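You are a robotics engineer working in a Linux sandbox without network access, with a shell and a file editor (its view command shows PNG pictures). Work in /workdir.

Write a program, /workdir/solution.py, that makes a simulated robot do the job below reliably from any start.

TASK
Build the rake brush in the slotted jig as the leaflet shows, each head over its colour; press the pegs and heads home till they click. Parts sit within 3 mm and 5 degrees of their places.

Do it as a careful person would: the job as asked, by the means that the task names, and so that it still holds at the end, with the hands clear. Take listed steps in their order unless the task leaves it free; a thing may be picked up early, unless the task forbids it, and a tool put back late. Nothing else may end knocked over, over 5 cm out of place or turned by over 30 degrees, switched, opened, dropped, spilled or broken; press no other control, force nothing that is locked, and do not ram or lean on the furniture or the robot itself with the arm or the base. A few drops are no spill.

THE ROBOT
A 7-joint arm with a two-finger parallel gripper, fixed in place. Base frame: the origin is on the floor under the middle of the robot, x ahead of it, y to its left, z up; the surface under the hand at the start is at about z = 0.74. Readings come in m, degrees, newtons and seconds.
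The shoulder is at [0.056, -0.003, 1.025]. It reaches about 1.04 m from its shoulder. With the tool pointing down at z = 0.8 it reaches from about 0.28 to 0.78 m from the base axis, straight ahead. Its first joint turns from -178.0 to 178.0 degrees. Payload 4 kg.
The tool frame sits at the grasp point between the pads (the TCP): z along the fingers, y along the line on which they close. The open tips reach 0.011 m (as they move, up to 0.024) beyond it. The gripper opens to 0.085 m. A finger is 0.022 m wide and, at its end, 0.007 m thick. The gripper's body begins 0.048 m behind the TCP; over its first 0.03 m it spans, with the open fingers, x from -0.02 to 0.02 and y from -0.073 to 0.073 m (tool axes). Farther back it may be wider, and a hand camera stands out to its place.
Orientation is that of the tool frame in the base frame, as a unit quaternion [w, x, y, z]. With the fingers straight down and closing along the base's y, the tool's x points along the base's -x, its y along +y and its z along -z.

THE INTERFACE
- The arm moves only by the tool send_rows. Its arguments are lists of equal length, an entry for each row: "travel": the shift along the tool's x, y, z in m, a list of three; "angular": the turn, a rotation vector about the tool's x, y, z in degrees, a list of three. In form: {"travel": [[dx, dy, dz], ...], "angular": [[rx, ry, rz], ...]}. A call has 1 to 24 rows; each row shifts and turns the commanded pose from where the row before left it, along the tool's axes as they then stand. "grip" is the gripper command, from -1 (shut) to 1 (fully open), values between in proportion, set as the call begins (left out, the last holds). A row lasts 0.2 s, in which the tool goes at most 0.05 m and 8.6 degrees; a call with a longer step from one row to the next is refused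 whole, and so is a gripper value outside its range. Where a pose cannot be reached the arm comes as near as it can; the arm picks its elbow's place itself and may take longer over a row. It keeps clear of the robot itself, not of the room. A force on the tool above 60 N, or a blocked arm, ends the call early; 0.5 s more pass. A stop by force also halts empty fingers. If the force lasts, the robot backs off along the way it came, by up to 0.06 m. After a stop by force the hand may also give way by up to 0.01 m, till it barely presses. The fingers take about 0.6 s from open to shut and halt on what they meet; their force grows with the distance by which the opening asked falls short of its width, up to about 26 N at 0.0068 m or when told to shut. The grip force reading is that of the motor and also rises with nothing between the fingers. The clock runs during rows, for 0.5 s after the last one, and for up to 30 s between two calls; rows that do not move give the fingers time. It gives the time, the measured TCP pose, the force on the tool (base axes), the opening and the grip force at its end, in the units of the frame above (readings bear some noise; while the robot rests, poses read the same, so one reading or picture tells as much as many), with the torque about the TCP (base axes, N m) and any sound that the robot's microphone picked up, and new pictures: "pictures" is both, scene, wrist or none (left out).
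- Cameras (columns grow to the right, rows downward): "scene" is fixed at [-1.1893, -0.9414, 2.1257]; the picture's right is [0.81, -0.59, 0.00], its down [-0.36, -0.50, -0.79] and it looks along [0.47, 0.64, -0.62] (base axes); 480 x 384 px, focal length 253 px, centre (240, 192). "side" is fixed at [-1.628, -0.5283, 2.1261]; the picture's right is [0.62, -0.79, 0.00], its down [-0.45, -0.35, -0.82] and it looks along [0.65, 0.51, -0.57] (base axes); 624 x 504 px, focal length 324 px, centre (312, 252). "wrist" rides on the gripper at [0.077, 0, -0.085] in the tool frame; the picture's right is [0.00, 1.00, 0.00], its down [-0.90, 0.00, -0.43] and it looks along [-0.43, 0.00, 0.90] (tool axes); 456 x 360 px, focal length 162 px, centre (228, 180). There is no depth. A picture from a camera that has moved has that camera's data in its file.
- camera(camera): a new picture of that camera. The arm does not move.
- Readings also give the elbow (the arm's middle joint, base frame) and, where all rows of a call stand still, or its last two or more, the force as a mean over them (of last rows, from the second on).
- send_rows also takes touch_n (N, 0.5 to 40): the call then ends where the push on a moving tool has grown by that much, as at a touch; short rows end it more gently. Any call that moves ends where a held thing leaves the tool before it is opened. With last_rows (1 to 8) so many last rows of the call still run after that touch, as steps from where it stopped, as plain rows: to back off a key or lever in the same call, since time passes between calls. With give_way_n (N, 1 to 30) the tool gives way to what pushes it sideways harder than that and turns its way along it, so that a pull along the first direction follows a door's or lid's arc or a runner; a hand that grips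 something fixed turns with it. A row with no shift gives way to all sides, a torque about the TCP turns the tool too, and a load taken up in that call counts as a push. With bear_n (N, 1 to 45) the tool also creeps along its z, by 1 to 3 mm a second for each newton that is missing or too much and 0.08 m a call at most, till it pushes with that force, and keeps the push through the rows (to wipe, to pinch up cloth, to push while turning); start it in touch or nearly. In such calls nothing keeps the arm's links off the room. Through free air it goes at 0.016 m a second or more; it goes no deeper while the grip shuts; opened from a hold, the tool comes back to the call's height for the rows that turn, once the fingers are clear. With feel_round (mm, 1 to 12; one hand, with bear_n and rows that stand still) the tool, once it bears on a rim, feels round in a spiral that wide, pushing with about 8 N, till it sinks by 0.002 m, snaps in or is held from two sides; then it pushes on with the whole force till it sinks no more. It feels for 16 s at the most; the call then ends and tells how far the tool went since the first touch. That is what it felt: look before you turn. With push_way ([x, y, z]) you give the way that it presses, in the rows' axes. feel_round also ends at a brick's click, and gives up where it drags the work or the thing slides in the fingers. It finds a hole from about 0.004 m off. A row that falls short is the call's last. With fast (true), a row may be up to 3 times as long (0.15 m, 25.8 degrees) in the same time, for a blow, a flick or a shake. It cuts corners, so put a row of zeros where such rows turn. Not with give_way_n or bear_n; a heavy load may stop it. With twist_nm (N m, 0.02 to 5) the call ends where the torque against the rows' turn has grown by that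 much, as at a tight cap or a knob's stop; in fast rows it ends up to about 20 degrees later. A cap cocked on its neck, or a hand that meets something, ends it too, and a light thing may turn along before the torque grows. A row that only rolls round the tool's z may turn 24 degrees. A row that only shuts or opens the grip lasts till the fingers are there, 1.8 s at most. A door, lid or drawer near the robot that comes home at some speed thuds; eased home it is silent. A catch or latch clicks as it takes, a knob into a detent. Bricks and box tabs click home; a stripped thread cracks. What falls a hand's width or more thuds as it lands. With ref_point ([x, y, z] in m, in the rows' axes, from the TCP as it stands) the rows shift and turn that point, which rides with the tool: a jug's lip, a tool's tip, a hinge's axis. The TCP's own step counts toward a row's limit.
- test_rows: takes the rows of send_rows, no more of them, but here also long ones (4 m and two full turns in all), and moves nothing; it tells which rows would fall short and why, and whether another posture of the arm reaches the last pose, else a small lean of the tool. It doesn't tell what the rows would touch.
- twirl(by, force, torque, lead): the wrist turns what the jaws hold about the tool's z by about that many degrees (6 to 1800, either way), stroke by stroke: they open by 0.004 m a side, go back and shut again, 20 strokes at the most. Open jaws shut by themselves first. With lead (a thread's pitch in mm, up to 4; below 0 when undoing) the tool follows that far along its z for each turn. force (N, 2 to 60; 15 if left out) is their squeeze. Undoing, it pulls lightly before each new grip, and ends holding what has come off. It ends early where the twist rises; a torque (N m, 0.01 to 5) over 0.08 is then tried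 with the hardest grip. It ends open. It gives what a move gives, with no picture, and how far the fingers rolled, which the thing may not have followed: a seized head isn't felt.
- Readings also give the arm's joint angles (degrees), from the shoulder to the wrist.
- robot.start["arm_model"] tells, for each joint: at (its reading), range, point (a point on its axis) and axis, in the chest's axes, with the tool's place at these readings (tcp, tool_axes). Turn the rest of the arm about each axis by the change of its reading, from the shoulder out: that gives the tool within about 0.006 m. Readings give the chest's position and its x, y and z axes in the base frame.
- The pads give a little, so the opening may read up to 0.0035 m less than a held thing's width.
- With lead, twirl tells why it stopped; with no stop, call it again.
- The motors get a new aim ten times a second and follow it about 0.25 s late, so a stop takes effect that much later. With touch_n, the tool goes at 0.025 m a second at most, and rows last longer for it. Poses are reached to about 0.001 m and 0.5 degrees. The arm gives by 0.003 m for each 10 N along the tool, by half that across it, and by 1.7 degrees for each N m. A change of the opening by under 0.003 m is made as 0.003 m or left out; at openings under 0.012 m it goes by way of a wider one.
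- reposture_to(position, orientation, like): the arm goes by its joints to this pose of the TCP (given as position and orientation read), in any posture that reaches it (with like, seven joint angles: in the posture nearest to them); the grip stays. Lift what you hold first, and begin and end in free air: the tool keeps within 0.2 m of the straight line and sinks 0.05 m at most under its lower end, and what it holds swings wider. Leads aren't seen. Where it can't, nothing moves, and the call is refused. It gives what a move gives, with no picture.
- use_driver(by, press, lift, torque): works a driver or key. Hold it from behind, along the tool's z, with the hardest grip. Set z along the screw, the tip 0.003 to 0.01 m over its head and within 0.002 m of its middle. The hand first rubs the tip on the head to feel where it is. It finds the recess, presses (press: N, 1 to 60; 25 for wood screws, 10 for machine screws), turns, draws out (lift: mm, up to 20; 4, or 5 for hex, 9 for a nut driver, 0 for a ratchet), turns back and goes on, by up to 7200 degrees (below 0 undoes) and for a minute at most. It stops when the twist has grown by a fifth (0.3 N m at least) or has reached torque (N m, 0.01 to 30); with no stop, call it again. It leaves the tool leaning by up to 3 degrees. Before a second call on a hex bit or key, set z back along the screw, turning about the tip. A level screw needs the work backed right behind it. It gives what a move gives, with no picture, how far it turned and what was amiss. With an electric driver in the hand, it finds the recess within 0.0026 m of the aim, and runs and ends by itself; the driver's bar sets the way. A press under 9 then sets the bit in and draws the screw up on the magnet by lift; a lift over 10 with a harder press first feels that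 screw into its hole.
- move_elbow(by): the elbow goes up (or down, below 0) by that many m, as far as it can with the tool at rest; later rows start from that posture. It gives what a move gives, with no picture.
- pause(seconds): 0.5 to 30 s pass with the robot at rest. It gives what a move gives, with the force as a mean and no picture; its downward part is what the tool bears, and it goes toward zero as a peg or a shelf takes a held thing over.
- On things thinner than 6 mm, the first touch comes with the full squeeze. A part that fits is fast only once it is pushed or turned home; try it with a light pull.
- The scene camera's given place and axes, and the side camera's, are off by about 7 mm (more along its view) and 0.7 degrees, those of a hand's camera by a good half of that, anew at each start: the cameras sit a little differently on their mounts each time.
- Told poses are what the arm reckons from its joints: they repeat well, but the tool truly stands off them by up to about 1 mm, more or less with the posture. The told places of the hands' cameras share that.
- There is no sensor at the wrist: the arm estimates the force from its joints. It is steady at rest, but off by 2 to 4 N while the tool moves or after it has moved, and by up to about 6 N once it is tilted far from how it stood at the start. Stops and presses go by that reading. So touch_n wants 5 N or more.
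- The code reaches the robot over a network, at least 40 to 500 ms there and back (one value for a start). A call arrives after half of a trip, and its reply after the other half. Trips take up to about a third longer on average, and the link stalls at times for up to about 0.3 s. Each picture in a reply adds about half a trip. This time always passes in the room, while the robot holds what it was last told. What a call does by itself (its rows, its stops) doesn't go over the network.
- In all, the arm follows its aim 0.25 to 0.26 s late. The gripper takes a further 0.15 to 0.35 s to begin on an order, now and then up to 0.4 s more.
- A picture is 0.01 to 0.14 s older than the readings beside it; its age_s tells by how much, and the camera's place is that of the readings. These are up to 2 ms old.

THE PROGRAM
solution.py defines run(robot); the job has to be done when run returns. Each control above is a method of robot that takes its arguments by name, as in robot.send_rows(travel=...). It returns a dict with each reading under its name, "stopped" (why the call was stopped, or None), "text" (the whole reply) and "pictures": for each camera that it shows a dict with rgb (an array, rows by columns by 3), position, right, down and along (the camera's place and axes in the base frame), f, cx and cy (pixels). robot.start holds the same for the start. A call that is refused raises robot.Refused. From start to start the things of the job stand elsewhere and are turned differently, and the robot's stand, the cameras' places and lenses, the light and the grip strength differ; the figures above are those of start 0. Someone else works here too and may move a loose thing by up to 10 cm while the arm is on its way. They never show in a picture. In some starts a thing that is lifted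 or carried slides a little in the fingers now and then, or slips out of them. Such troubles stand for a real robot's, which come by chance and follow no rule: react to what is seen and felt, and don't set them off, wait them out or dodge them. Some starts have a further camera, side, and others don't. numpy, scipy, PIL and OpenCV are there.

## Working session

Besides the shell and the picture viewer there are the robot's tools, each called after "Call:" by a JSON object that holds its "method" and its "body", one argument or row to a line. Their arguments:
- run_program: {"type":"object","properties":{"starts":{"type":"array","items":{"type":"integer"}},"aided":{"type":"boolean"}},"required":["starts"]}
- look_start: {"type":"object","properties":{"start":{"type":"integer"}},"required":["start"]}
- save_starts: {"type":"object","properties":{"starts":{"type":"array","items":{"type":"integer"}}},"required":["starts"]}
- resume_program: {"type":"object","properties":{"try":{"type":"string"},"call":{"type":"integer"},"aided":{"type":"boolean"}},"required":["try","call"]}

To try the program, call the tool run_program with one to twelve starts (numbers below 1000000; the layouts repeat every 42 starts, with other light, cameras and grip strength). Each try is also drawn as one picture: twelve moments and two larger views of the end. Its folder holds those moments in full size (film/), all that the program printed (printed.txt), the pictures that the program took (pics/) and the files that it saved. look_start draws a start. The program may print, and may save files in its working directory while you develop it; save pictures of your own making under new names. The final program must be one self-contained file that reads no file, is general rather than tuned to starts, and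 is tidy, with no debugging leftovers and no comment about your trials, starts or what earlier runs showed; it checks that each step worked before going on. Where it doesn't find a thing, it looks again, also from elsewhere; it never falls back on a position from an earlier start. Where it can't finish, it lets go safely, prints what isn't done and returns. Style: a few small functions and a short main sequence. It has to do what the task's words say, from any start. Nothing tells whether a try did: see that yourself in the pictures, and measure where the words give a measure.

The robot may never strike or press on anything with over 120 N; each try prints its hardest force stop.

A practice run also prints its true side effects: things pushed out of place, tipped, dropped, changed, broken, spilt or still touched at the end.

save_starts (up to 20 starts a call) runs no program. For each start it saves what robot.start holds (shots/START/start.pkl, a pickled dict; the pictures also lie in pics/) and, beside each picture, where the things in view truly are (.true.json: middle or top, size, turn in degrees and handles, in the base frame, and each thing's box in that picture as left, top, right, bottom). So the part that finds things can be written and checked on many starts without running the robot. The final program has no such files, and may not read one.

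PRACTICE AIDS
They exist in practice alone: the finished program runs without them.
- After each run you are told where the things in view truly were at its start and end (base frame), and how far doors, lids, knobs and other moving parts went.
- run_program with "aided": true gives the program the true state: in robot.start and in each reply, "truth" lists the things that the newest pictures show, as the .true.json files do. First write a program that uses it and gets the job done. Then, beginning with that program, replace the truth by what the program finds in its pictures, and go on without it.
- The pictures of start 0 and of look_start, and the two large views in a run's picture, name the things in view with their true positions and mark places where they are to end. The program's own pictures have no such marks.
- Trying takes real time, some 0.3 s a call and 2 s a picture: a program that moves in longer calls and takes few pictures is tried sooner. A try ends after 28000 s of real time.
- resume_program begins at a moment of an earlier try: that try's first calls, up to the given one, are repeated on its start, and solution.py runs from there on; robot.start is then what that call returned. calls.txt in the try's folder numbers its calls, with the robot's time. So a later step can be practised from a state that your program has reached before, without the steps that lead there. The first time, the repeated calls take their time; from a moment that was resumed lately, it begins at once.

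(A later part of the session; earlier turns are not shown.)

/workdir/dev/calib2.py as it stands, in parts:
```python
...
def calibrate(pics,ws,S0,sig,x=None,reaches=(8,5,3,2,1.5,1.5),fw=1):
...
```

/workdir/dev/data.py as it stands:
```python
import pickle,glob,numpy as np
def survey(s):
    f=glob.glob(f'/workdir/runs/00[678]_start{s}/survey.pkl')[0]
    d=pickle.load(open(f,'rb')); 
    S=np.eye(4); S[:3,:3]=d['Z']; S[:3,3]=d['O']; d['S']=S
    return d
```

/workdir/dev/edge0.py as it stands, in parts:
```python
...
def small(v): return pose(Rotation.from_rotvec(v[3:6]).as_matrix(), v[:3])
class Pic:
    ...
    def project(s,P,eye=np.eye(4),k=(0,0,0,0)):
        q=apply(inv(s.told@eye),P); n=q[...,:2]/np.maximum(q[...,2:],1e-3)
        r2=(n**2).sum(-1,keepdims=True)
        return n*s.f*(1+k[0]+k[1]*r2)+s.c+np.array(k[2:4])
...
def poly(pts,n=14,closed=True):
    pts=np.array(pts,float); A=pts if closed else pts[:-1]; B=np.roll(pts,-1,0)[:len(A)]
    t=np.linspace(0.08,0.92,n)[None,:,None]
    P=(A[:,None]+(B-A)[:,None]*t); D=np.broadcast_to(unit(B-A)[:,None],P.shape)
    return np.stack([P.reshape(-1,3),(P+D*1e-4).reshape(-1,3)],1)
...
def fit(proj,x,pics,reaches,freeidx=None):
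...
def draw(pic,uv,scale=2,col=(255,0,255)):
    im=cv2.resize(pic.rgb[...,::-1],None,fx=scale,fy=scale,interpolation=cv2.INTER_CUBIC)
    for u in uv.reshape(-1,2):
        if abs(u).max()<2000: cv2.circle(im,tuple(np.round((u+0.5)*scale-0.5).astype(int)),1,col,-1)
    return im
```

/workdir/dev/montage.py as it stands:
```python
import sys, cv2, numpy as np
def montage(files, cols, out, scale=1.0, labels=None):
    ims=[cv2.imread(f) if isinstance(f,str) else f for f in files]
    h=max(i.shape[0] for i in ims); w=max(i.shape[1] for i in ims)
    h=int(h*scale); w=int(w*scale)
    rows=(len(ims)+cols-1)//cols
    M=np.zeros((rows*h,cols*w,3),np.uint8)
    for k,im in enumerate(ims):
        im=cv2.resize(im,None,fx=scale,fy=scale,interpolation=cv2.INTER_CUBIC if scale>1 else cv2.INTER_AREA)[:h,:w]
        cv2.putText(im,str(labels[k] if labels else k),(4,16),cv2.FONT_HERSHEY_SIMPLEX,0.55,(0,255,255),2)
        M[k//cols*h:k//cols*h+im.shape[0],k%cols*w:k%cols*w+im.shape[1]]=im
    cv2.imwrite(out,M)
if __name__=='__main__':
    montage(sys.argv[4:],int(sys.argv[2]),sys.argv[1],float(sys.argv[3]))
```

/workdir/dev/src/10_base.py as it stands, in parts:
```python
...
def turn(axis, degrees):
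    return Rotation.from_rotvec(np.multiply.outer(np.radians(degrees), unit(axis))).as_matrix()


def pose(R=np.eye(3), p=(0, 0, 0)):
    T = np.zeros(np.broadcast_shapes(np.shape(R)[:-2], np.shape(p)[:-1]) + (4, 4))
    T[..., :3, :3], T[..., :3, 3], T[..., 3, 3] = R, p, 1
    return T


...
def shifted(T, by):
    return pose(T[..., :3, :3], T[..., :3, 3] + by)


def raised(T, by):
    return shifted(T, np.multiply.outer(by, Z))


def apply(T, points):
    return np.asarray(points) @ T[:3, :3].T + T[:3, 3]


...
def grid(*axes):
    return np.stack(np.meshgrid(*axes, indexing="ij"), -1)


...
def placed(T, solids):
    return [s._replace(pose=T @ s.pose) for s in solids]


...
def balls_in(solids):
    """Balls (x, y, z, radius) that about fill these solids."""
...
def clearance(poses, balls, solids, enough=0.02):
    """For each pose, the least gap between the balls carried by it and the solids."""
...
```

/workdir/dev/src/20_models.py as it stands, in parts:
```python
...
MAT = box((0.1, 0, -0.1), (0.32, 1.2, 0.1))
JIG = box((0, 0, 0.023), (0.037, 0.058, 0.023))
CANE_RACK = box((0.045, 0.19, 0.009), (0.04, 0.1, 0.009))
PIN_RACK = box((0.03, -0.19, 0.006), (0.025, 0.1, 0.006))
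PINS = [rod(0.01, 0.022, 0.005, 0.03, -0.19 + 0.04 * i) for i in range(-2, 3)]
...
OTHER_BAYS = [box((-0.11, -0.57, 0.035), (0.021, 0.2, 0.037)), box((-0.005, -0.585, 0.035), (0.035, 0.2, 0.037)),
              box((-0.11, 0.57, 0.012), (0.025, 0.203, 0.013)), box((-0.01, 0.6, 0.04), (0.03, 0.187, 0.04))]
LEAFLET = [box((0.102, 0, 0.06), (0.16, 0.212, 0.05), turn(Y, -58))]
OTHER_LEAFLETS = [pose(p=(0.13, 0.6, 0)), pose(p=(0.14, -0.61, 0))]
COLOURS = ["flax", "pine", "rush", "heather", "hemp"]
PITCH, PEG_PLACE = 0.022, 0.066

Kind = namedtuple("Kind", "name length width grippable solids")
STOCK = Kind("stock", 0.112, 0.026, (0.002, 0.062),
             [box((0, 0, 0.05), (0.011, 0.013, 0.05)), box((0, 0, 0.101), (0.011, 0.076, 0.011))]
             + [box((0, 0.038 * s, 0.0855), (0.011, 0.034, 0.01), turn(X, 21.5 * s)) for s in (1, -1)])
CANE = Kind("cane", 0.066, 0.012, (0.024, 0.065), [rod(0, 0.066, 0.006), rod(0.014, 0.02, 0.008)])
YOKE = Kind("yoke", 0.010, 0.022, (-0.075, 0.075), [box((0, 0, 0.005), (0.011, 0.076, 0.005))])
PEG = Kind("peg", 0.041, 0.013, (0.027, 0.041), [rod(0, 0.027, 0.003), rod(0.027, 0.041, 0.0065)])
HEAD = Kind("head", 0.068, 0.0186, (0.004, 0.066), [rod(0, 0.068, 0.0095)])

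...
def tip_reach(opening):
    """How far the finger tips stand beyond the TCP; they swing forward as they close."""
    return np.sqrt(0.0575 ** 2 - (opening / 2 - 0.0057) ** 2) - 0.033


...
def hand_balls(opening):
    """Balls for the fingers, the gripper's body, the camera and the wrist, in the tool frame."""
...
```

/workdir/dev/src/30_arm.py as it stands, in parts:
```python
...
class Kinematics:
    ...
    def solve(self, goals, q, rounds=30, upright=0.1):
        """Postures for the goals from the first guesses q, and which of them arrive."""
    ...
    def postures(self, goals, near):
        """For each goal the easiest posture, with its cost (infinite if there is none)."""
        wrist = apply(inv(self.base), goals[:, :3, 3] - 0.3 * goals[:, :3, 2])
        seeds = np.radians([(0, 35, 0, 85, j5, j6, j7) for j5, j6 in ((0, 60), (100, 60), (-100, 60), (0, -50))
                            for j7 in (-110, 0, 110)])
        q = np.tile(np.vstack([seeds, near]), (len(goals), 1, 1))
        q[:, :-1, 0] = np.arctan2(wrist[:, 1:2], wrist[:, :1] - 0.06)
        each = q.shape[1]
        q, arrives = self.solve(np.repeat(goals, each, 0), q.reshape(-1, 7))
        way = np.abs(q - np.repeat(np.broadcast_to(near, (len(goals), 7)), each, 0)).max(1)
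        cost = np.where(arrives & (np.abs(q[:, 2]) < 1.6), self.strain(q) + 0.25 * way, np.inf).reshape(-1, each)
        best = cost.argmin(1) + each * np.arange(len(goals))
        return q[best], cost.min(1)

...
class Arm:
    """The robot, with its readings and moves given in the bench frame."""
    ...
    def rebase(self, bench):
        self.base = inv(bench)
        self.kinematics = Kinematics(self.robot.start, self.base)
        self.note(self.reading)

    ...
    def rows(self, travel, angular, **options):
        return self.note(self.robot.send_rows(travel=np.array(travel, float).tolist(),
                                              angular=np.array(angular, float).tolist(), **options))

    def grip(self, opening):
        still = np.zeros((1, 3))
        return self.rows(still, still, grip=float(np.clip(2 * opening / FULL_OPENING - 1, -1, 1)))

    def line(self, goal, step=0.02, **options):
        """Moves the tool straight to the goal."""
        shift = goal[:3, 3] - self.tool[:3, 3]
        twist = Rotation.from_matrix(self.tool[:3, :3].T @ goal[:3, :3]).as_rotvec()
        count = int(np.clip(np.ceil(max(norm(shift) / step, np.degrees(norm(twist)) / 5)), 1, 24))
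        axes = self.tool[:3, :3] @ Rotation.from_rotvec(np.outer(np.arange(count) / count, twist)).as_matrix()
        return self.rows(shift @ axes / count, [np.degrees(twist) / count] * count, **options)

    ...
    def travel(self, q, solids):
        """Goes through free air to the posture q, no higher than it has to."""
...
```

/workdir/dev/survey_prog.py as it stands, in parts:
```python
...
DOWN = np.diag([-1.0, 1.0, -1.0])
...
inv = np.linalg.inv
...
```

View /workdir/view/m.png

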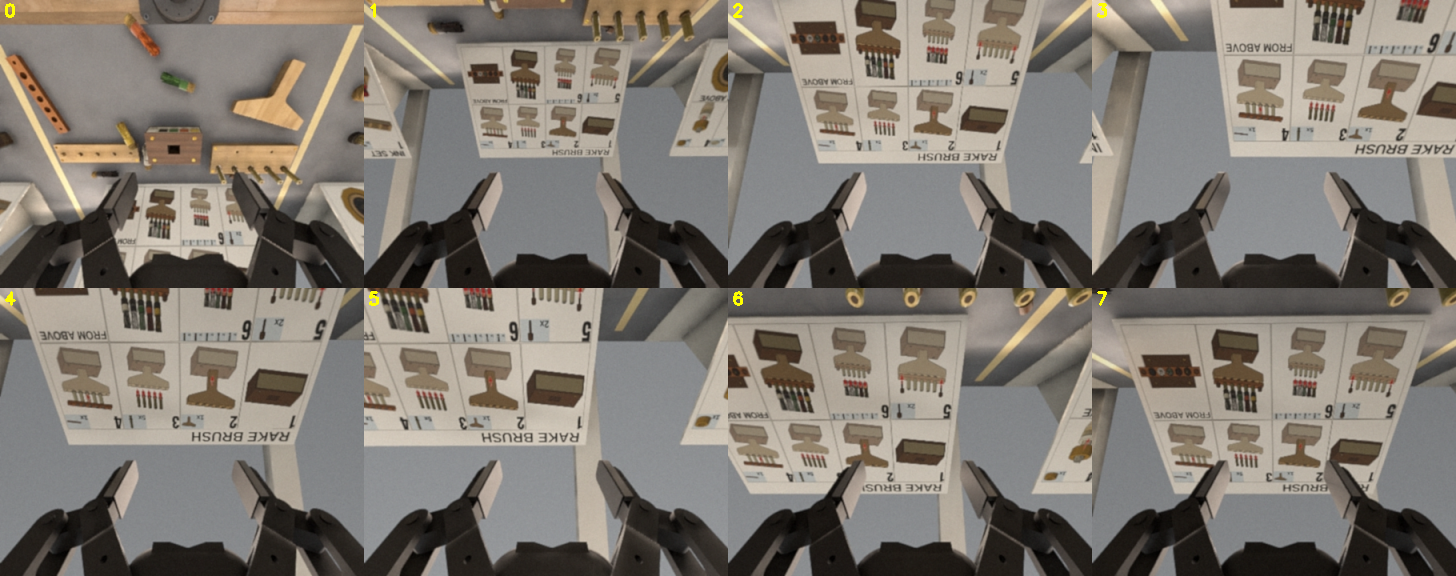

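```bash
cd /workdir/dev; cat > build.sh <<'EOF'
#!/bin/bash
# build.sh [extra.py ...] : concatenates src/*.py (and extras) into solution.py and dev/sol.py
cd /workdir/dev
cat src/*.py > sol.py
cat sol.py "$@" > ../solution.py
python -m py_compile ../solution.py && wc -l ../solution.py
EOF
chmod +x build.sh
python - <<'EOF'
import sys; sys.path.insert(0,'/workdir/dev')
from data import *
for s in (2,5):
    d=survey(s)
    for t in d['truth']: print(t)
    print(d['O'],d['Z'][:2,0])
    break
EOF
```

```text
{'name': 'brush stock', 'centre': [0.462, 0.209, 0.751], 'size': [0.152, 0.022, 0.112], 'yaw': -105.0, 'tilt': 90, 'foot_top_z': [0.74, 0.762]}
{'name': 'brush yoke', 'centre': [0.472, -0.273, 0.745], 'size': [0.152, 0.022, 0.01], 'yaw': 15.0, 'tilt': 0, 'foot_top_z': [0.74, 0.75]}
{'name': 'short cane', 'centre': [0.637, 0.272, 0.778], 'size': [0.016, 0.016, 0.066], 'yaw': -90.0, 'tilt': 0, 'foot_top_z': [0.745, 0.811]}
{'name': 'short cane', 'centre': [0.637, 0.231, 0.778], 'size': [0.016, 0.016, 0.066], 'yaw': -90.0, 'tilt': 0, 'foot_top_z': [0.745, 0.811]}
{'name': 'short cane', 'centre': [0.637, 0.19, 0.778], 'size': [0.016, 0.016, 0.066], 'yaw': -90.0, 'tilt': 0, 'foot_top_z': [0.745, 0.811]}
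{'name': 'short cane', 'centre': [0.637, 0.149, 0.778], 'size': [0.016, 0.016, 0.066], 'yaw': -90.0, 'tilt': 0, 'foot_top_z': [0.745, 0.811]}
{'name': 'short cane', 'centre': [0.637, 0.108, 0.778], 'size': [0.016, 0.016, 0.066], 'yaw': -90.0, 'tilt': 0, 'foot_top_z': [0.745, 0.811]}
{'name': 'flax brush head', 'centre': [0.551, -0.108, 0.756], 'size': [0.019, 0.019, 0.068], 'yaw': -113.0, 'tilt': 101, 'foot_top_z': [0.738, 0.773]}
{'name': 'pine brush head', 'centre': [0.371, -0.049, 0.749], 'size': [0.019, 0.019, 0.068], 'yaw': -51.0, 'tilt': 89, 'foot_top_z': [0.737, 0.761]}
{'name': 'rush brush head', 'centre': [0.441, 0.009, 0.749], 'size': [0.019, 0.019, 0.068], 'yaw': 70.0, 'tilt': 90, 'foot_top_z': [0.74, 0.759]}
{'name': 'heather brush head', 'centre': [0.664, -0.188, 0.749], 'size': [0.019, 0.019, 0.068], 'yaw': -178.0, 'tilt': 90, 'foot_top_z': [0.738, 0.76]}
{'name': 'hemp brush head', 'centre': [0.611, -0.07, 0.749], 'size': [0.019, 0.019, 0.068], 'yaw': -2.0, 'tilt': 90, 'foot_top_z': [0.74, 0.759]}
{'name': 'locking peg', 'centre': [0.667, 0.142, 0.746], 'size': [0.013, 0.013, 0.041], 'yaw': -111.0, 'tilt': 90, 'foot_top_z': [0.74, 0.753]}
{'name': 'rake brush leaflet', 'centre': [0.798, 0.015, 0.873], 'size': [0.42, 0.193, 0.265], 'yaw': -89.0, 'tilt': 0, 'foot_top_z': [0.74, 1.005]}
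{'name': 'madder ink bottle', 'centre': [0.46, -0.39, 0.775], 'size': [0.036, 0.036, 0.07], 'yaw': -95.0, 'tilt': 0, 'foot_top_z': [0.74, 0.81]}
{'name': 'walnut ink bottle', 'centre': [0.56, -0.405, 0.775], 'size': [0.036, 0.036, 0.07], 'yaw': -86.0, 'tilt': 0, 'foot_top_z': [0.74, 0.81]}
{'name': 'locking peg', 'centre': [0.68, 0.278, 0.746], 'size': [0.013, 0.013, 0.041], 'yaw': -136.0, 'tilt': 90, 'foot_top_z': [0.74, 0.753]}
{'name': 'woad ink bottle', 'centre': [0.46, -0.465, 0.775], 'size': [0.036, 0.036, 0.07], 'yaw': -84.0, 'tilt': 0, 'foot_top_z': [0.74, 0.81]}
{'name': 'new tuft', 'centre': [0.56, 0.43, 0.777], 'size': [0.03, 0.03, 0.074], 'yaw': -90.0, 'tilt': 0, 'foot_top_z': [0.74, 0.814]}
{'name': 'twine bridle', 'centre': [0.46, 0.385, 0.749], 'size': [0.032, 0.032, 0.018], 'yaw': -90.0, 'tilt': 0, 'foot_top_z': [0.74, 0.758]}
{'name': 'brass collar', 'centre': [0.46, 0.46, 0.751], 'size': [0.046, 0.046, 0.023], 'yaw': -90.0, 'tilt': 0, 'foot_top_z': [0.74, 0.763]}
{'name': 'weld ink bottle', 'centre': [0.46, -0.54, 0.775], 'size': [0.036, 0.036, 0.07], 'yaw': -98.0, 'tilt': 0, 'foot_top_z': [0.74, 0.81]}
{'name': 'ink stand', 'centre': [0.58, -0.62, 0.754], 'size': [0.222, 0.06, 0.028], 'yaw': -90.0, 'tilt': 0, 'foot_top_z': [0.74, 0.768]}
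{'name': 'clamp ring', 'centre': [0.46, 0.54, 0.744], 'size': [0.036, 0.036, 0.009], 'yaw': -90.0, 'tilt': 0, 'foot_top_z': [0.74, 0.749]}
{'name': 'paintbrush handle', 'centre': [0.55, 0.61, 0.799], 'size': [0.037, 0.037, 0.107], 'yaw': -90.0, 'tilt': 0, 'foot_top_z': [0.746, 0.853]}
[0.572 0.    0.74 ] [1. 0.]
```

```bash
cd /workdir/dev; cat > leaf.py <<'EOF'
from calib2 import *
from montage import montage
sig=np.array([.02,.02,.005,.05,.01,.01,.015,.02,.02,.02,.01,0,0,0,0,0,0,0,0,0,0])
ims=[]
for s in (2,5,9,13,16):
    d=survey(s); pics=[Pic(l['pic']) for l in d['log']]
    S0=shifted(d['S'],d['Z']@[-0.002,0,0])
    x,e1,e2=calibrate(pics,[0.085]*len(pics),S0,sig,fw=0.1)
    e=small(x[4:10]); t=[t for t in d['truth'] if t['name']=='rake brush leaflet'][0]
    L=pose(turn(Z,t['yaw']+90),[*t['centre'][:2],0.74])
    def edges(p):
        x0,z0,x1,z1,hw,y=p
        return apply(L,poly([[x0,y-hw,z0],[x1,y-hw,z1],[x1,y+hw,z1],[x0,y+hw,z0]],30))
    best=None
    for x1 in (0.0965,0.07,0.04):
        p=np.array([-0.0965,0.002,x1,0.265,0.21,0])
        p=fit(lambda p,i: pics[i].project(edges(p),e),p,pics,(12,8,5,3,2,1.5))
        print(s,np.round(p,4))
    ims+=[draw(pics[i],pics[i].project(edges(p),e)[:,0],1) for i in (1,6,7)]
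montage(ims[:9],3,'/workdir/view/m.png',1)
EOF
python leaf.py
```

```text
n 397 median abs 0.299
2 [-0.0978  0.0128 -0.0265  0.1332  0.2101 -0.    ]
n 159 median abs 0.343
2 [-9.80000000e-02  1.31000000e-02 -7.20030236e+04 -1.26961232e+05
  2.31620000e+00  5.43010000e+00]
n 329 median abs 0.314
2 [-9.770e-02  1.240e-02  3.780e-02  2.439e-01  2.101e-01 -1.000e-04]
n 368 median abs 0.153
5 [-0.0968  0.0045  0.0381  0.2391  0.2101 -0.0004]
n 360 median abs 0.151
5 [-0.0968  0.0044  0.0259  0.2183  0.2101 -0.0003]
n 325 median abs 0.149
5 [-0.0968  0.0045  0.0533  0.2657  0.2101 -0.0004]
n 399 median abs 0.304
9 [-0.0956  0.0055 -0.2019 -0.1748  0.214   0.0016]
n 387 median abs 0.182
9 [-0.0956  0.0055  0.0208  0.2044  0.2107  0.0018]
n 345 median abs 0.287
9 [-0.0955  0.0053 -0.2303 -0.2736  0.2147  0.0022]
n 380 median abs 0.145
13 [-0.0977  0.0079  0.0047  0.1882  0.2102 -0.0006]
n 330 median abs 1.021
13 [-2.67938535e+08 -4.87853503e+08 -1.11139427e+09 -1.97472501e+09
 -1.26918063e+04  7.88269278e+06]
n 3 median abs 0.142
13 [-6.42781877e+09 -1.17195365e+10 -5.95795801e+07 -1.11618118e+08
  1.42863962e+10  5.40015093e+09]
n 340 median abs 0.153
16 [-9.76000e-02  7.60000e-03 -3.32249e+01 -5.75647e+01  2.75900e-01
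  2.28000e-02]
n 474 median abs 0.214
16 [-9.76000e-02  7.40000e-03 -6.73990e+00 -1.16338e+01  1.84100e-01
 -3.00000e-02]
n 420 median abs 0.77
16 [-1.57558e+01 -2.74546e+01 -2.60341e+01 -4.68152e+01 -2.69000e-02
 -6.70000e-02]
```

View /workdir/view/m.png

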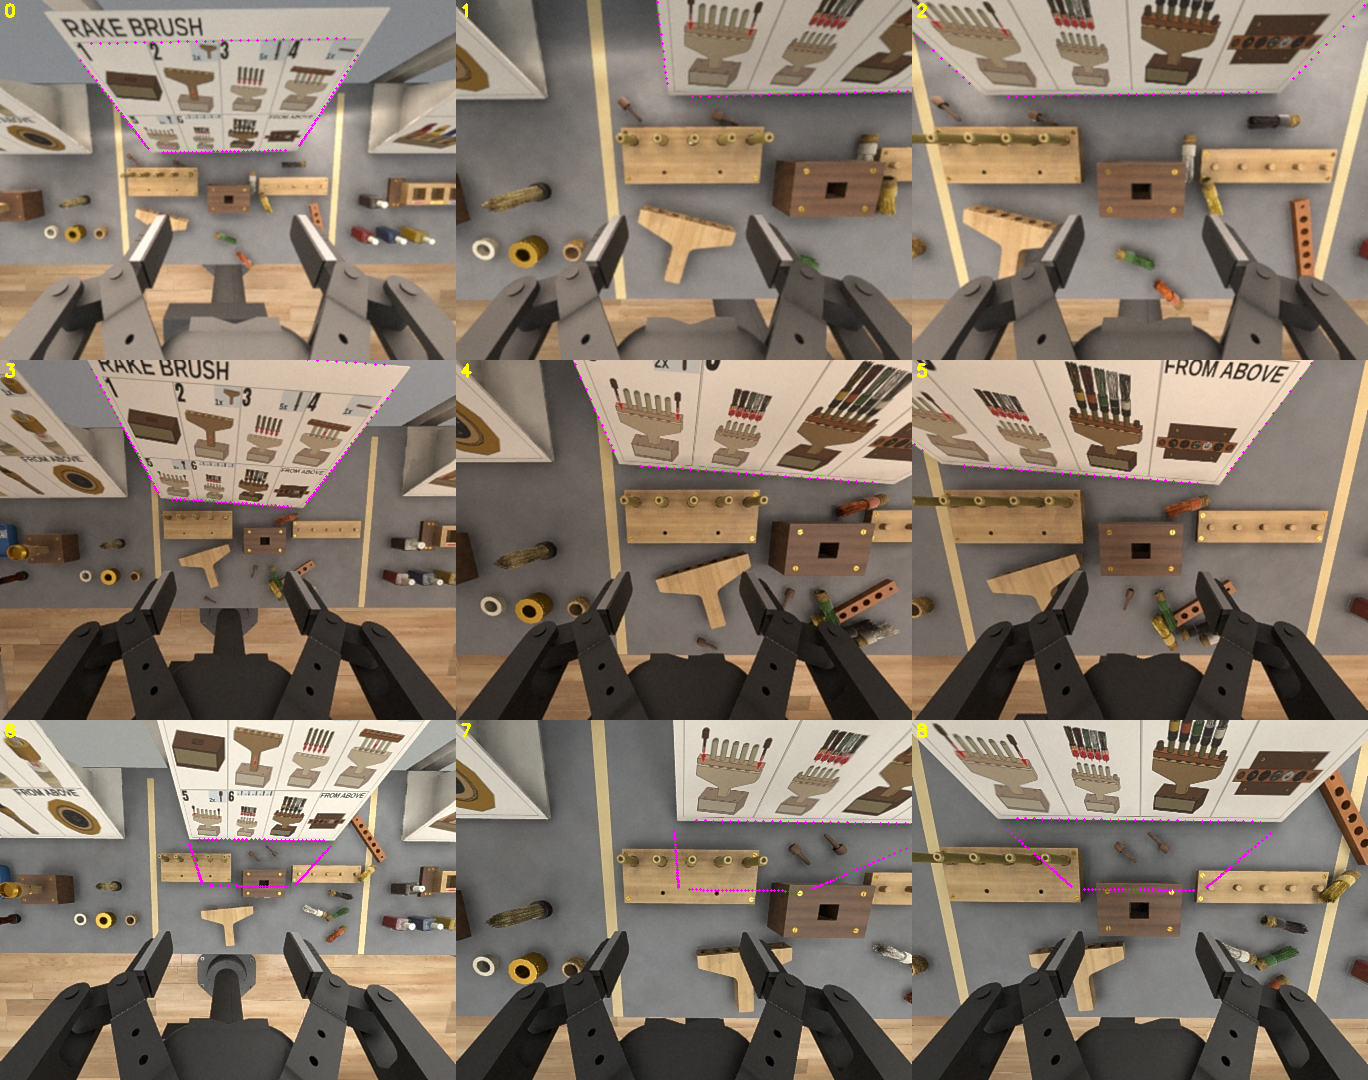

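```bash
cd /workdir/dev; python - <<'EOF'
import re
p='src/20_models.py'; s=open(p).read()
s=s.replace('LEAFLET = [box((0.102, 0, 0.06), (0.16, 0.212, 0.05), turn(Y, -58))]',
'LEAFLET = [box((0.092, 0, 0.125), (0.02, 0.211, 0.153), turn(Y, 30)), box((0.125, 0, 0.05), (0.07, 0.211, 0.05))]')
s=s.replace('Kind = namedtuple("Kind", "name length width grippable solids")','Kind = namedtuple("Kind", "name length width grippable solids")')
open(p,'w').write(s)
EOF
cat > src/50_plan.py <<'EOF'

# ---------------------------------------------------------------- choosing grasps

class Part:
    def __init__(self, name, kind, where):
        self.name, self.kind, self.pose = name, kind, where
        self.goal, self.mounted = None, False

    def solids(self):
        return placed(self.pose, self.kind.solids)


Plan = namedtuple("Plan", "cost gape pick pick_posture hold put put_posture")
HOVER = 0.035


def spins(kind, step=15):
    """The turns about its own axis after which a part looks the same."""
    return pose(turn(Z, np.arange(0, 360, 180 if kind in (STOCK, YOKE) else step)))


def grip_line(kind):
    """A frame whose z runs along the stretch that the pads may grip; they close along its y."""
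    return pose(np.array([Z, X, Y]).T, (0, 0, 0.005)) if kind is YOKE else np.eye(4)


def side_grasps(part):
    """Tool poses that grip a part across its length, and how poor a hold each one gives."""
    kind = part.kind
    low, high = kind.grippable
    frames = part.pose @ spins(kind) @ grip_line(kind)
    places = np.linspace(low, high, 1 + int((high - low) / (0.015 if kind is YOKE else 0.003)))
    frame, place, lean, bite, side = grid(range(len(frames)), places, np.arange(0, 151, 7.5), (0.012, 0.002),
                                          (0, 180)).reshape(-1, 5).T
    frames = frames[frame.astype(int)]
    R = frames[:, :3, :3] @ turn(Y, lean) @ DOWN @ turn(Z, side)
    middle = frames[:, :3, 3] + place[:, None] * frames[:, :3, 2]
    steep = -R[:, 2, 2]
    overhang = 0.011 * np.abs(R[:, 2, 0]) + (kind.width / 2 + 0.011) * np.abs(R[:, 2, 1]) + 0.0012
    deepest = (middle[:, 2] - overhang) / np.maximum(steep, 0.1)
    bite = np.minimum(bite, deepest - 0.003 * (bite < 0.01))
    tools = pose(R, middle + (bite - tip_reach(kind.width))[:, None] * R[:, :, 2])

    along = np.arange(low, high, 0.001)
    beyond = along - place[:, None]
    across, ahead = beyond * np.sin(np.radians(lean))[:, None], -beyond * np.cos(np.radians(lean))[:, None]
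    on_pad = (np.abs(across) < 0.011) & (ahead < bite[:, None]) & (ahead > bite[:, None] - 0.035)
    contact = np.minimum(on_pad.sum(1), 20) / 1000
    lever = np.abs((on_pad * along).sum(1) / np.maximum(on_pad.sum(1), 1) - kind.balance)
    cost = 60 * (0.02 - contact) + 25 * lever + 2 * np.abs(R[:, 2, 1]) + 0.8 * (1 - steep)
    usable = (steep > 0.4) & (contact > 0.007)
    return tools[usable], cost[usable]


def room_to_pick(part, tools, gape, solids):
    """The gap that the open hand keeps on its way down to each of these poses."""
    balls = hand_balls(gape)
    gaps = clearance(tools, balls, solids, 0.004)
    gaps = np.minimum(gaps, clearance(tools, balls, part.solids(), 0.004))
    gaps[clearance(tools, balls, [MAT], 0.004) < 0.0004] = -1
    for height in (0.015, HOVER):
        free = gaps > 0
        if free.any():
            gaps[free] = np.minimum(gaps[free], clearance(raised(tools[free], height), balls, solids, 0.004))
    return gaps


def plan_move(arm, part, goals, solids, put_solids, near=None):
    """The best way to take a part from where it lies to one of the goals, or None."""
    tools, costs = side_grasps(part)
    holds = inv(part.pose) @ tools
    puts = goals[None] @ holds[:, None]
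    wanted = put_cost(part.kind, puts)
    order = np.argsort(costs + wanted.min(1))
    order = order[np.isfinite(wanted.min(1)[order])]
    best = None
    for batch in np.array_split(order, 1 + len(order) // 150):
        if not len(batch) or best and best.cost < costs[batch[0]] + wanted[batch[0]].min() + 1.2:
            break
        gape = part.kind.width + np.array([0.014, 0.007])
        gaps = np.array([room_to_pick(part, tools[batch], g, solids) for g in gape])
        tight = np.where(gaps > 0.0008, 250 * (0.004 - gaps), np.inf) + [[0], [0.3]]
        gape, tight = gape[tight.argmin(0)], tight.min(0)
        i, j = np.nonzero(np.isfinite(tight[:, None] + wanted[batch]))
        if not len(i):
            continue
        put = puts[batch[i], j]
        gaps = np.minimum(clearance(put, hand_balls(part.kind.width + 0.007), put_solids + [MAT], 0.004),
                          clearance(put, hand_balls(part.kind.width + 0.007), placed(goals[0], part.kind.solids), 0.004))
        cost = costs[batch[i]] + tight[i] + wanted[batch[i], j] + np.where(gaps > 0.0008, 150 * (0.004 - gaps), np.inf)
        chosen = [k for k in np.argsort(cost)[:24] if np.isfinite(cost[k])]
        if not chosen:
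            continue
        i, put, cost = i[chosen], put[chosen], cost[chosen]
        q_pick, pick_strain = arm.kinematics.postures(raised(tools[batch[i]], HOVER / 2), arm.q)
        q_put, put_strain = arm.kinematics.postures(raised(put, HOVER / 2), q_pick)
        cost = cost + pick_strain + put_strain
        k = cost.argmin()
        if np.isfinite(cost[k]) and (not best or cost[k] < best.cost):
            best = Plan(cost[k], gape[i[k]], tools[batch[i[k]]], q_pick[k], holds[batch[i[k]]], put[k], q_put[k])
    return best


def put_cost(kind, puts):
    steep = -puts[..., 2, 2]
    cost = 1.5 * (1 - steep)
    if kind in (CANE, HEAD):
        cost = cost + np.where(np.abs(puts[..., 0, 1]) > 0.99, 0, np.inf)
    return np.where(steep > 0.3, cost, np.inf)
EOF
python - <<'EOF'
p='/workdir/dev/src/20_models.py'; s=open(p).read()
s=s.replace('"name length width grippable solids"','"name length width grippable balance solids"')
s=s.replace('(0.002, 0.062),','(0.002, 0.062), 0.08,').replace('(0.024, 0.065), [','(0.024, 0.065), 0.055, [').replace('(-0.075, 0.075), [','(-0.075, 0.075), 0, [').replace('(0.027, 0.041), [','(0.027, 0.041), 0.034, [').replace('(0.004, 0.066), [','(0.004, 0.066), 0.03, [')
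open(p,'w').write(s)
p='/workdir/dev/src/30_arm.py'; s=open(p).read()
s=s.replace('''        q = np.tile(np.vstack([seeds, near]), (len(goals), 1, 1))
''','''        near = np.broadcast_to(near, (len(goals), 7))[:, None]
        q = np.concatenate([np.tile(seeds, (len(goals), 1, 1)), near], 1)
''').replace('''np.abs(q - np.repeat(np.broadcast_to(near, (len(goals), 7)), each, 0)).max(1)''','''np.abs(q - np.repeat(near[:, 0], each, 0)).max(1)''')
open(p,'w').write(s)
EOF
cat > truthparts.py <<'EOF'

def true_parts(things, base):
    parts=[]; leaflet=None
    for t in things:
        n=t['name']; c=np.array(t['centre']); yaw=t['yaw']; tilt=t['tilt']
        if n=='brush stock':
            k=STOCK
            R=turn(Z,yaw+90)@turn(Y,tilt)
        elif n=='brush yoke': k=YOKE; R=turn(Z,yaw+90)
        elif n=='short cane': k=CANE; R=turn(Z,yaw+180)@turn(Y,tilt)
        elif n.endswith('brush head'): k=HEAD; R=turn(Z,yaw+180)@turn(Y,tilt); n=n.split()[0]
        elif n=='locking peg': k=PEG; R=turn(Z,yaw+180)@turn(Y,tilt)
        else:
            if n=='rake brush leaflet': leaflet=base@pose(turn(Z,yaw+90),[*c[:2],0.74])@pose(p=(-0.0968,0,0))
            continue
        parts.append(Part(n if k is HEAD else k.name,k,base@pose(R,c-R[:,2]*k.length/2)))
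    return parts,leaflet

def set_goals(parts):
    top=0.118
    canes=sorted([p for p in parts if p.kind is CANE],key=lambda p:p.pose[1,3])
    for i,p in enumerate(canes): p.goal=pose(p=(0,(i-2)*PITCH,top-0.014))
    for p,s in zip([p for p in parts if p.kind is PEG],(1,-1)): p.goal=pose(p=(0,s*PEG_PLACE,top+0.016-0.027))
    for p in parts:
        if p.kind is STOCK: p.goal=pose(p=(0,0,top-0.112))
        if p.kind is YOKE: p.goal=pose(p=(0,0,top+0.006))
        if p.kind is HEAD: p.goal=pose(p=(0,(2-COLOURS.index(p.name))*PITCH,top+0.052-0.012))

def fixed_solids(leaflet):
    return [JIG,CANE_RACK,PIN_RACK]+PINS+OTHER_BAYS+placed(leaflet,LEAFLET)+[s for T in OTHER_LEAFLETS for s in placed(T,LEAFLET)]
EOF
./build.sh; cat > plantest.py <<'EOF'
import sys,time; sys.path.insert(0,'/workdir/dev')
exec(open('/workdir/dev/sol.py').read()); exec(open('/workdir/dev/truthparts.py').read())
from data import survey
class Rob: pass
for s in map(int,sys.argv[1:]):
    d=survey(s); r=Rob(); r.start=d['start']; arm=Arm(r); arm.rebase(shifted(d['S'],d['Z']@[-0.002,0,0]))
    parts,leaf=true_parts(d['truth'],arm.base); set_goals(parts); F=fixed_solids(leaf)
    order=[p for k in (STOCK,CANE,YOKE,PEG,HEAD) for p in sorted(parts,key=lambda p:p.goal[1,3]) if p.kind is k]
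    for p in order:
        t0=time.time(); others=F+[x for o in parts if o is not p for x in o.solids()]
        goal=raised(p.goal,{STOCK.name:0.02,PEG.name:0.008}.get(p.kind.name,0))
        pl=plan_move(arm,p,goal@spins(p.kind,90 if p.kind is not PEG else 30),others,others)
        if pl: print(s,p.name,'cost %.2f gape %.3f'%(pl.cost,pl.gape),'pickz',pl.pick[:3,2].round(2),'putz',pl.put[:3,2].round(2),'tip',apply(pl.hold,[0,0,tip_reach(p.kind.width)]).round(3),np.degrees(pl.put_posture).round(),'%.1fs'%(time.time()-t0))
        else: print(s,p.name,'NONE',p.pose[:3,3].round(3),'%.1fs'%(time.time()-t0))
        p.pose=p.goal
EOF
python plantest.py 2 6
```

```text
430 ../solution.py
2 stock cost 5.26 gape 0.040 pickz [-0.77  0.21 -0.61] putz [ 0.61 -0.   -0.79] tip [-0.001  0.     0.03 ] [ 20.  34.  28. 133.  32. -27. 144.] 0.8s
2 cane cost 0.41 gape 0.026 pickz [ 0.  0. -1.] putz [ 0.  0. -1.] tip [0.    0.    0.044] [ -8.  33.  -5.  83.   3.  64. -87.] 0.3s
2 cane cost 0.40 gape 0.026 pickz [ 0.  0. -1.] putz [ 0.  0. -1.] tip [0.    0.    0.044] [ -4.  33.  -2.  83.   1.  64. -88.] 0.3s
2 cane cost 0.39 gape 0.026 pickz [ 0.  0. -1.] putz [ 0.  0. -1.] tip [0.    0.    0.044] [ -0.  33.   0.  83.  -0.  64. -90.] 0.3s
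2 cane cost 0.40 gape 0.026 pickz [ 0.  0. -1.] putz [ 0.  0. -1.] tip [0.    0.    0.044] [  2.  33.  -1.  83.   1.  64. -93.] 0.3s
2 cane cost 0.41 gape 0.026 pickz [ 0.  0. -1.] putz [ 0.  0. -1.] tip [0.    0.    0.044] [  4.  33.  -1.  83.   0.  64. -95.] 0.3s
2 yoke cost 0.45 gape 0.036 pickz [-0.13 -0.03 -0.99] putz [-0.   -0.13 -0.99] tip [-0.     0.     0.003] [   1.   35.   -6.   85.   12.   62. -102.] 0.3s
2 peg NONE [0.095 0.264 0.006] 0.1s
2 peg NONE [0.09  0.123 0.006] 0.0s
2 hemp NONE [ 0.075 -0.071  0.009] 0.2s
2 heather cost 7.67 gape 0.033 pickz [-0.38 -0.01 -0.92] putz [ 0.    0.92 -0.38] tip [ 0.001 -0.     0.01 ] [-43.  61. -20.  69. -39.  91. -50.] 0.7s
2 rush cost 2.51 gape 0.033 pickz [ 0.24  0.66 -0.71] putz [-0.   -0.71 -0.71] tip [ 0.    -0.     0.023] [  33.   44.   16.   77.   31.   80. -121.] 0.4s
2 pine NONE [-0.178 -0.075  0.008] 0.5s
2 flax NONE [-0.032 -0.139  0.022] 0.2s
6 stock cost 5.71 gape 0.040 pickz [-0.71 -0.   -0.71] putz [ 0.71 -0.   -0.71] tip [-0.     0.     0.029] [-17.  37.  -8. 138.   6. -39.   6.] 0.4s
6 cane cost 0.40 gape 0.026 pickz [ 0.  0. -1.] putz [ 0.  0. -1.] tip [0.    0.    0.044] [-13.  34.  -5.  81.   3.  65. -82.] 0.2s
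6 cane cost 0.42 gape 0.026 pickz [ 0.  0. -1.] putz [ 0.  0. -1.] tip [0.    0.    0.044] [-11.  34.  -5.  82.   3.  64. -84.] 0.2s
6 cane cost 0.44 gape 0.026 pickz [ 0.  0. -1.] putz [ 0.  0. -1.] tip [0.    0.    0.044] [ -7.  33.  -2.  83.   1.  64. -85.] 0.2s
6 cane cost 0.48 gape 0.026 pickz [ 0.  0. -1.] putz [ 0.  0. -1.] tip [0.    0.    0.044] [ -6.  33.  -4.  83.   3.  64. -89.] 0.2s
6 cane cost 0.50 gape 0.026 pickz [ 0.  0. -1.] putz [ 0.  0. -1.] tip [0.    0.    0.044] [ -4.  33.  -4.  83.   3.  64. -91.] 0.2s
6 yoke cost 2.78 gape 0.036 pickz [ 0.01  0.13 -0.99] putz [ 0.    0.13 -0.99] tip [0.    0.06  0.003] [-19.  37.  -4.  80.  -5.  65. -72.] 0.1s
6 peg cost 4.59 gape 0.027 pickz [ 0.22 -0.45 -0.87] putz [ 0.43  0.75 -0.5 ] tip [-0.001  0.     0.031] [-54.  49. -15.  91. -51.  69. -46.] 0.1s
6 peg NONE [-0.165  0.047  0.006] 0.1s
6 hemp cost 2.02 gape 0.033 pickz [-0.11  0.7  -0.71] putz [-0.   -0.71 -0.71] tip [ 0.    -0.     0.023] [  21.   40.   10.   84.   39.   73. -120.] 0.2s
6 heather NONE [-0.03   0.133  0.009] 0.2s
6 rush cost 2.07 gape 0.033 pickz [-0.1  -0.37 -0.92] putz [ 0.    0.92 -0.38] tip [ 0.004 -0.     0.021] [-44.  61. -21.  65. -37.  95. -52.] 0.1s
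6 pine cost 5.74 gape 0.033 pickz [-0.21  0.32 -0.92] putz [-0.   -0.92 -0.38] tip [ 0.001 -0.     0.025] [39. 55. 20. 76. 43. 87. 50.] 0.2s
6 flax cost 2.65 gape 0.033 pickz [ 0.37  0.34 -0.87] putz [-0.   -0.87 -0.5 ] tip [ 0.002 -0.     0.049] [  36.   49.   14.   74.   42.   89. -127.] 0.5s
```

```bash
cd /workdir/dev; cat > exp1.py <<'EOF'

def say(tag, arm, r):
    print(tag, 't%.1f'%r['time'], (arm.tool[:3,3]*1000).round(1), 'w%.1f'%(r['width']*1000), np.round(r['contact_force'],1), r['stopped'], '|', [l for l in r['text'].split('\n') if not l.startswith(('time','position','orient','contact','wrist','width','gripper_f','joint','elbow','chest'))], [k for k in r if k not in KEYS])

def run(robot):
    global KEYS
    KEYS=set(robot.start)
    arm=Arm(robot); T={}
    def look(p,R):
        q,c=arm.kinematics.postures(pose(R,p)[None],arm.q); arm.travel(q[0],[box((0,0,0),(1,1,0.1))._replace(pose=arm.base@pose(p=(0.6,0,0.74)))])
        o=robot.camera(camera='wrist')
        for t in o['truth']: T[(t['name'],tuple(np.round(t['centre'],2)))]=t
    for ang in (40,0,-40):
        Q=turn(Z,ang); look(Q@[0.62,0,1.12],Q@turn(Y,-20)@turn(Z,180)@DOWN)
    canes=[t for t in T.values() if t['name']=='short cane']
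    c=np.mean([t['centre'] for t in canes],0); Q=turn(Z,canes[0]['yaw']+90)
    O=c-Q@[0.067,0.19,0]; O[2]=0.74
    arm.rebase(pose(Q,O))
    for y in (-0.2,0.2): look((-0.1,y,0.2),turn(Y,-15)@turn(Z,180)@DOWN)
    parts,leaf=true_parts(T.values(),arm.base); set_goals(parts); F=fixed_solids(leaf)
    order=[p for k in (STOCK,CANE) for p in sorted(parts,key=lambda p:p.goal[1,3]) if p.kind is k]
    for p in order[:3]:
        others=F+[x for o in parts if o is not p for x in o.solids()]
        short={STOCK.name:0.02}.get(p.kind.name,0)
        goal=raised(p.goal,short)
        pl=plan_move(arm,p,goal@spins(p.kind,90),others,others)
        print('==',p.name,pl.cost,(pl.pick[:3,3]*1000).round(1),(pl.put[:3,3]*1000).round(1))
        say('gape',arm,arm.grip(pl.gape))
        q,_=arm.kinematics.solve(raised(pl.pick,HOVER)[None],pl.pick_posture[None])
        arm.travel(q[0],others+p.solids()+[MAT])
        say('over',arm,arm.reading)
        say('down',arm,arm.line(pl.pick,touch_n=10))
        say('shut',arm,arm.grip(0))
        hold=inv(p.pose)@arm.tool
        say('lift',arm,arm.line(raised(arm.tool,0.04),pictures='wrist'))
        print([t for t in arm.reading['truth'] if p.kind.name in t['name']][:1], inv(arm.base)@arm.tool@inv(hold)@[0,0,p.kind.length/2,1])
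        arm.load=balls_in(placed(inv(hold),p.kind.solids))
        depth={STOCK.name:0.02,CANE.name:0.014}[p.kind.name]
        q,_=arm.kinematics.solve(raised(pl.put,depth+0.02)[None],pl.put_posture[None])
        arm.travel(q[0],others+[MAT])
        say('over',arm,arm.reading)
        say('near',arm,arm.line(raised(pl.put,depth+0.004),pictures='wrist'))
        print([t for t in arm.reading['truth'] if p.kind.name in t['name']][:1], inv(arm.base)@arm.tool@inv(hold)@[0,0,p.kind.length/2,1])
        say('in',arm,arm.line(raised(pl.put,-0.003*(p.kind is CANE)),touch_n=8,pictures='wrist'))
        if arm.tool[2,3]>pl.put[2,3]+depth-0.004:
            say('feel',arm,arm.rows(np.zeros((2,3)),np.zeros((2,3)),bear_n=10,feel_round=4,push_way=(-arm.tool[2,:3]).tolist(),pictures='wrist'))
        print([t for t in arm.reading['truth'] if p.kind.name in t['name']][:1])
        say('open',arm,arm.grip(p.kind.width+0.008))
        arm.load=np.zeros((0,4))
        say('back',arm,arm.line(arm.tool@pose(p=(0,0,-0.05)),pictures='wrist'))
        print([t for t in arm.reading['truth'] if p.kind.name in t['name']])
        p.pose=p.goal
EOF
./build.sh truthparts.py exp1.py
```

```text
512 ../solution.py
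```

Call:
{"method": "run_program", "body": {
  "starts": [2],
  "aided": true
}}

```text
start 2: the program ran to its end; ended at 119 s after 58 calls; force stops 0; side effects: none; picture: runs/010_start2/film.png
truly, at the start (base frame, m): brush stock middle [0.462, 0.209, 0.751], turned -105.0 degrees; brush yoke middle [0.472, -0.273, 0.745], turned 15.0 degrees; short cane middle [0.637, 0.272, 0.778], turned -90.0 degrees; short cane middle [0.637, 0.231, 0.778], turned -90.0 degrees; short cane middle [0.637, 0.19, 0.778], turned -90.0 degrees; short cane middle [0.637, 0.149, 0.778], turned -90.0 degrees; short cane middle [0.637, 0.108, 0.778], turned -90.0 degrees; flax brush head middle [0.551, -0.108, 0.756], turned -113.0 degrees; pine brush head middle [0.371, -0.049, 0.749], turned -51.0 degrees; rush brush head middle [0.441, 0.009, 0.749], turned 70.0 degrees; heather brush head middle [0.664, -0.188, 0.749], turned -178.0 degrees; hemp brush head middle [0.611, -0.07, 0.749], turned -2.0 degrees; locking peg middle [0.667, 0.142, 0.746], turned -111.0 degrees; rake brush leaflet middle [0.798, 0.015, 0.873], turned -89.0 degrees; madder ink bottle middle [0.46, -0.39, 0.775], turned -95.0 degrees; walnut ink bottle middle [0.56, -0.405, 0.775], turned -86.0 degrees
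truly, at the end (base frame, m): brush stock middle [0.57, 0.0, 0.802], turned -90.0 degrees; brush yoke middle [0.472, -0.273, 0.745], turned 15.0 degrees; short cane middle [0.57, -0.022, 0.875], turned -90.0 degrees; short cane middle [0.57, -0.043, 0.875], turned -81.0 degrees; flax brush head middle [0.551, -0.108, 0.756], turned -113.0 degrees; pine brush head middle [0.371, -0.049, 0.749], turned -51.0 degrees; rush brush head middle [0.441, 0.009, 0.749], turned 70.0 degrees; heather brush head middle [0.664, -0.188, 0.749], turned -178.0 degrees; hemp brush head middle [0.611, -0.07, 0.749], turned -2.0 degrees; locking peg middle [0.667, 0.142, 0.746], turned -111.0 degrees; rake brush leaflet middle [0.798, 0.015, 0.873], turned -89.0 degrees; walnut ink bottle middle [0.56, -0.405, 0.775], turned -86.0 degrees; madder ink bottle middle [0.46, -0.39, 0.775], turned -95.0 degrees
: -84.0, 'tilt': 1, 'foot_top_z': [0.841, 0.907]}]
open t100.0 [  3.6 -46.2 169. ] w20.4 [0.5 1.2 0.2] None | ['mean force: [0.41, 1.15, 0.33]'] ['mean force', "joints allow a turn about the tool's z of"]
back t101.2 [  3.4 -47.6 214.8] w20.4 [ 1.2  1.2 -0.1] None | [] ["joints allow a turn about the tool's z of"]
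[{'name': 'short cane', 'centre': [0.57, -0.043, 0.875], 'size': [0.016, 0.016, 0.066], 'yaw': -81.0, 'tilt': 0, 'foot_top_z': [0.842, 0.908]}]
== cane 0.26164138581335683 [ 67.  149.   73.6] [  0.  -22.  172.6]
gape t102.8 [  3.7 -47.7 214.9] w26.3 [ 0.1  0.9 -0.1] None | ['mean force: [0.5, 0.99, -0.19]'] ['mean force', "joints allow a turn about the tool's z of"]
over t107.4 [ 66.8 148.6 109. ] w26.3 [-0.2  0.3  1.4] None | [] []
down t110.2 [ 66.7 149.6  73.4] w26.3 [ 1.3 -0.1  0.8] None | [] ["joints allow a turn about the tool's z of"]
shut t111.4 [ 66.8 149.5  72.9] w12.0 [1.7 0.2 1.5] None | ['mean force: [1.45, 0.17, 1.23]'] ['mean force', "joints allow a turn about the tool's z of"]
lift t112.6 [ 66.8 149.5 113.3] w12.0 [ 1.2 -0.2 -0.2] None | [] ["joints allow a turn about the tool's z of"]
[{'name': 'short cane', 'centre': [0.637, 0.272, 0.778], 'size': [0.016, 0.016, 0.066], 'yaw': -90.0, 'tilt': 0, 'foot_top_z': [0.745, 0.811]}] [0.637  0.149  0.8184 1.    ]
over t114.3 [-2.000e-01 -2.210e+01  2.069e+02] w12.0 [ 1.3  1.2 -0.3] None | [] []
near t115.1 [ -0.  -21.9 190.3] w12.0 [ 1.1  0.7 -0.5] None | [] ["joints allow a turn about the tool's z of"]
[{'name': 'short cane', 'centre': [0.57, -0.022, 0.896], 'size': [0.016, 0.016, 0.066], 'yaw': -90.0, 'tilt': 1, 'foot_top_z': [0.863, 0.929]}] [ 0.57049617 -0.0224      0.89540295  1.        ]
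in t116.7 [  0.5 -22.  169.5] w12.0 [ 0.4  0.7 -0.3] None | [] ["joints allow a turn about the tool's z of"]
[{'name': 'short cane', 'centre': [0.57, -0.022, 0.875], 'size': [0.016, 0.016, 0.066], 'yaw': -90.0, 'tilt': 0, 'foot_top_z': [0.842, 0.908]}]
open t118.0 [  0.3 -21.9 169.5] w20.4 [ 0.4  0.7 -0.1] None | ['mean force: [0.28, 0.71, -0.22]'] ['mean force', "joints allow a turn about the tool's z of"]
back t119.3 [  0.3 -21.8 220.2] w20.4 [ 0.9  0.9 -0.3] None | [] ["joints allow a turn about the tool's z of"]
[{'name': 'short cane', 'centre': [0.57, -0.022, 0.875], 'size': [0.016, 0.016, 0.066], 'yaw': -90.0, 'tilt': 0, 'foot_top_z': [0.842, 0.908]}, {'name': 'short cane', 'centre': [0.57, -0.043, 0.875], 'size': [0.016, 0.016, 0.066], 'yaw': -81.0, 'tilt': 0, 'foot_top_z': [0.842, 0.908]}]
```

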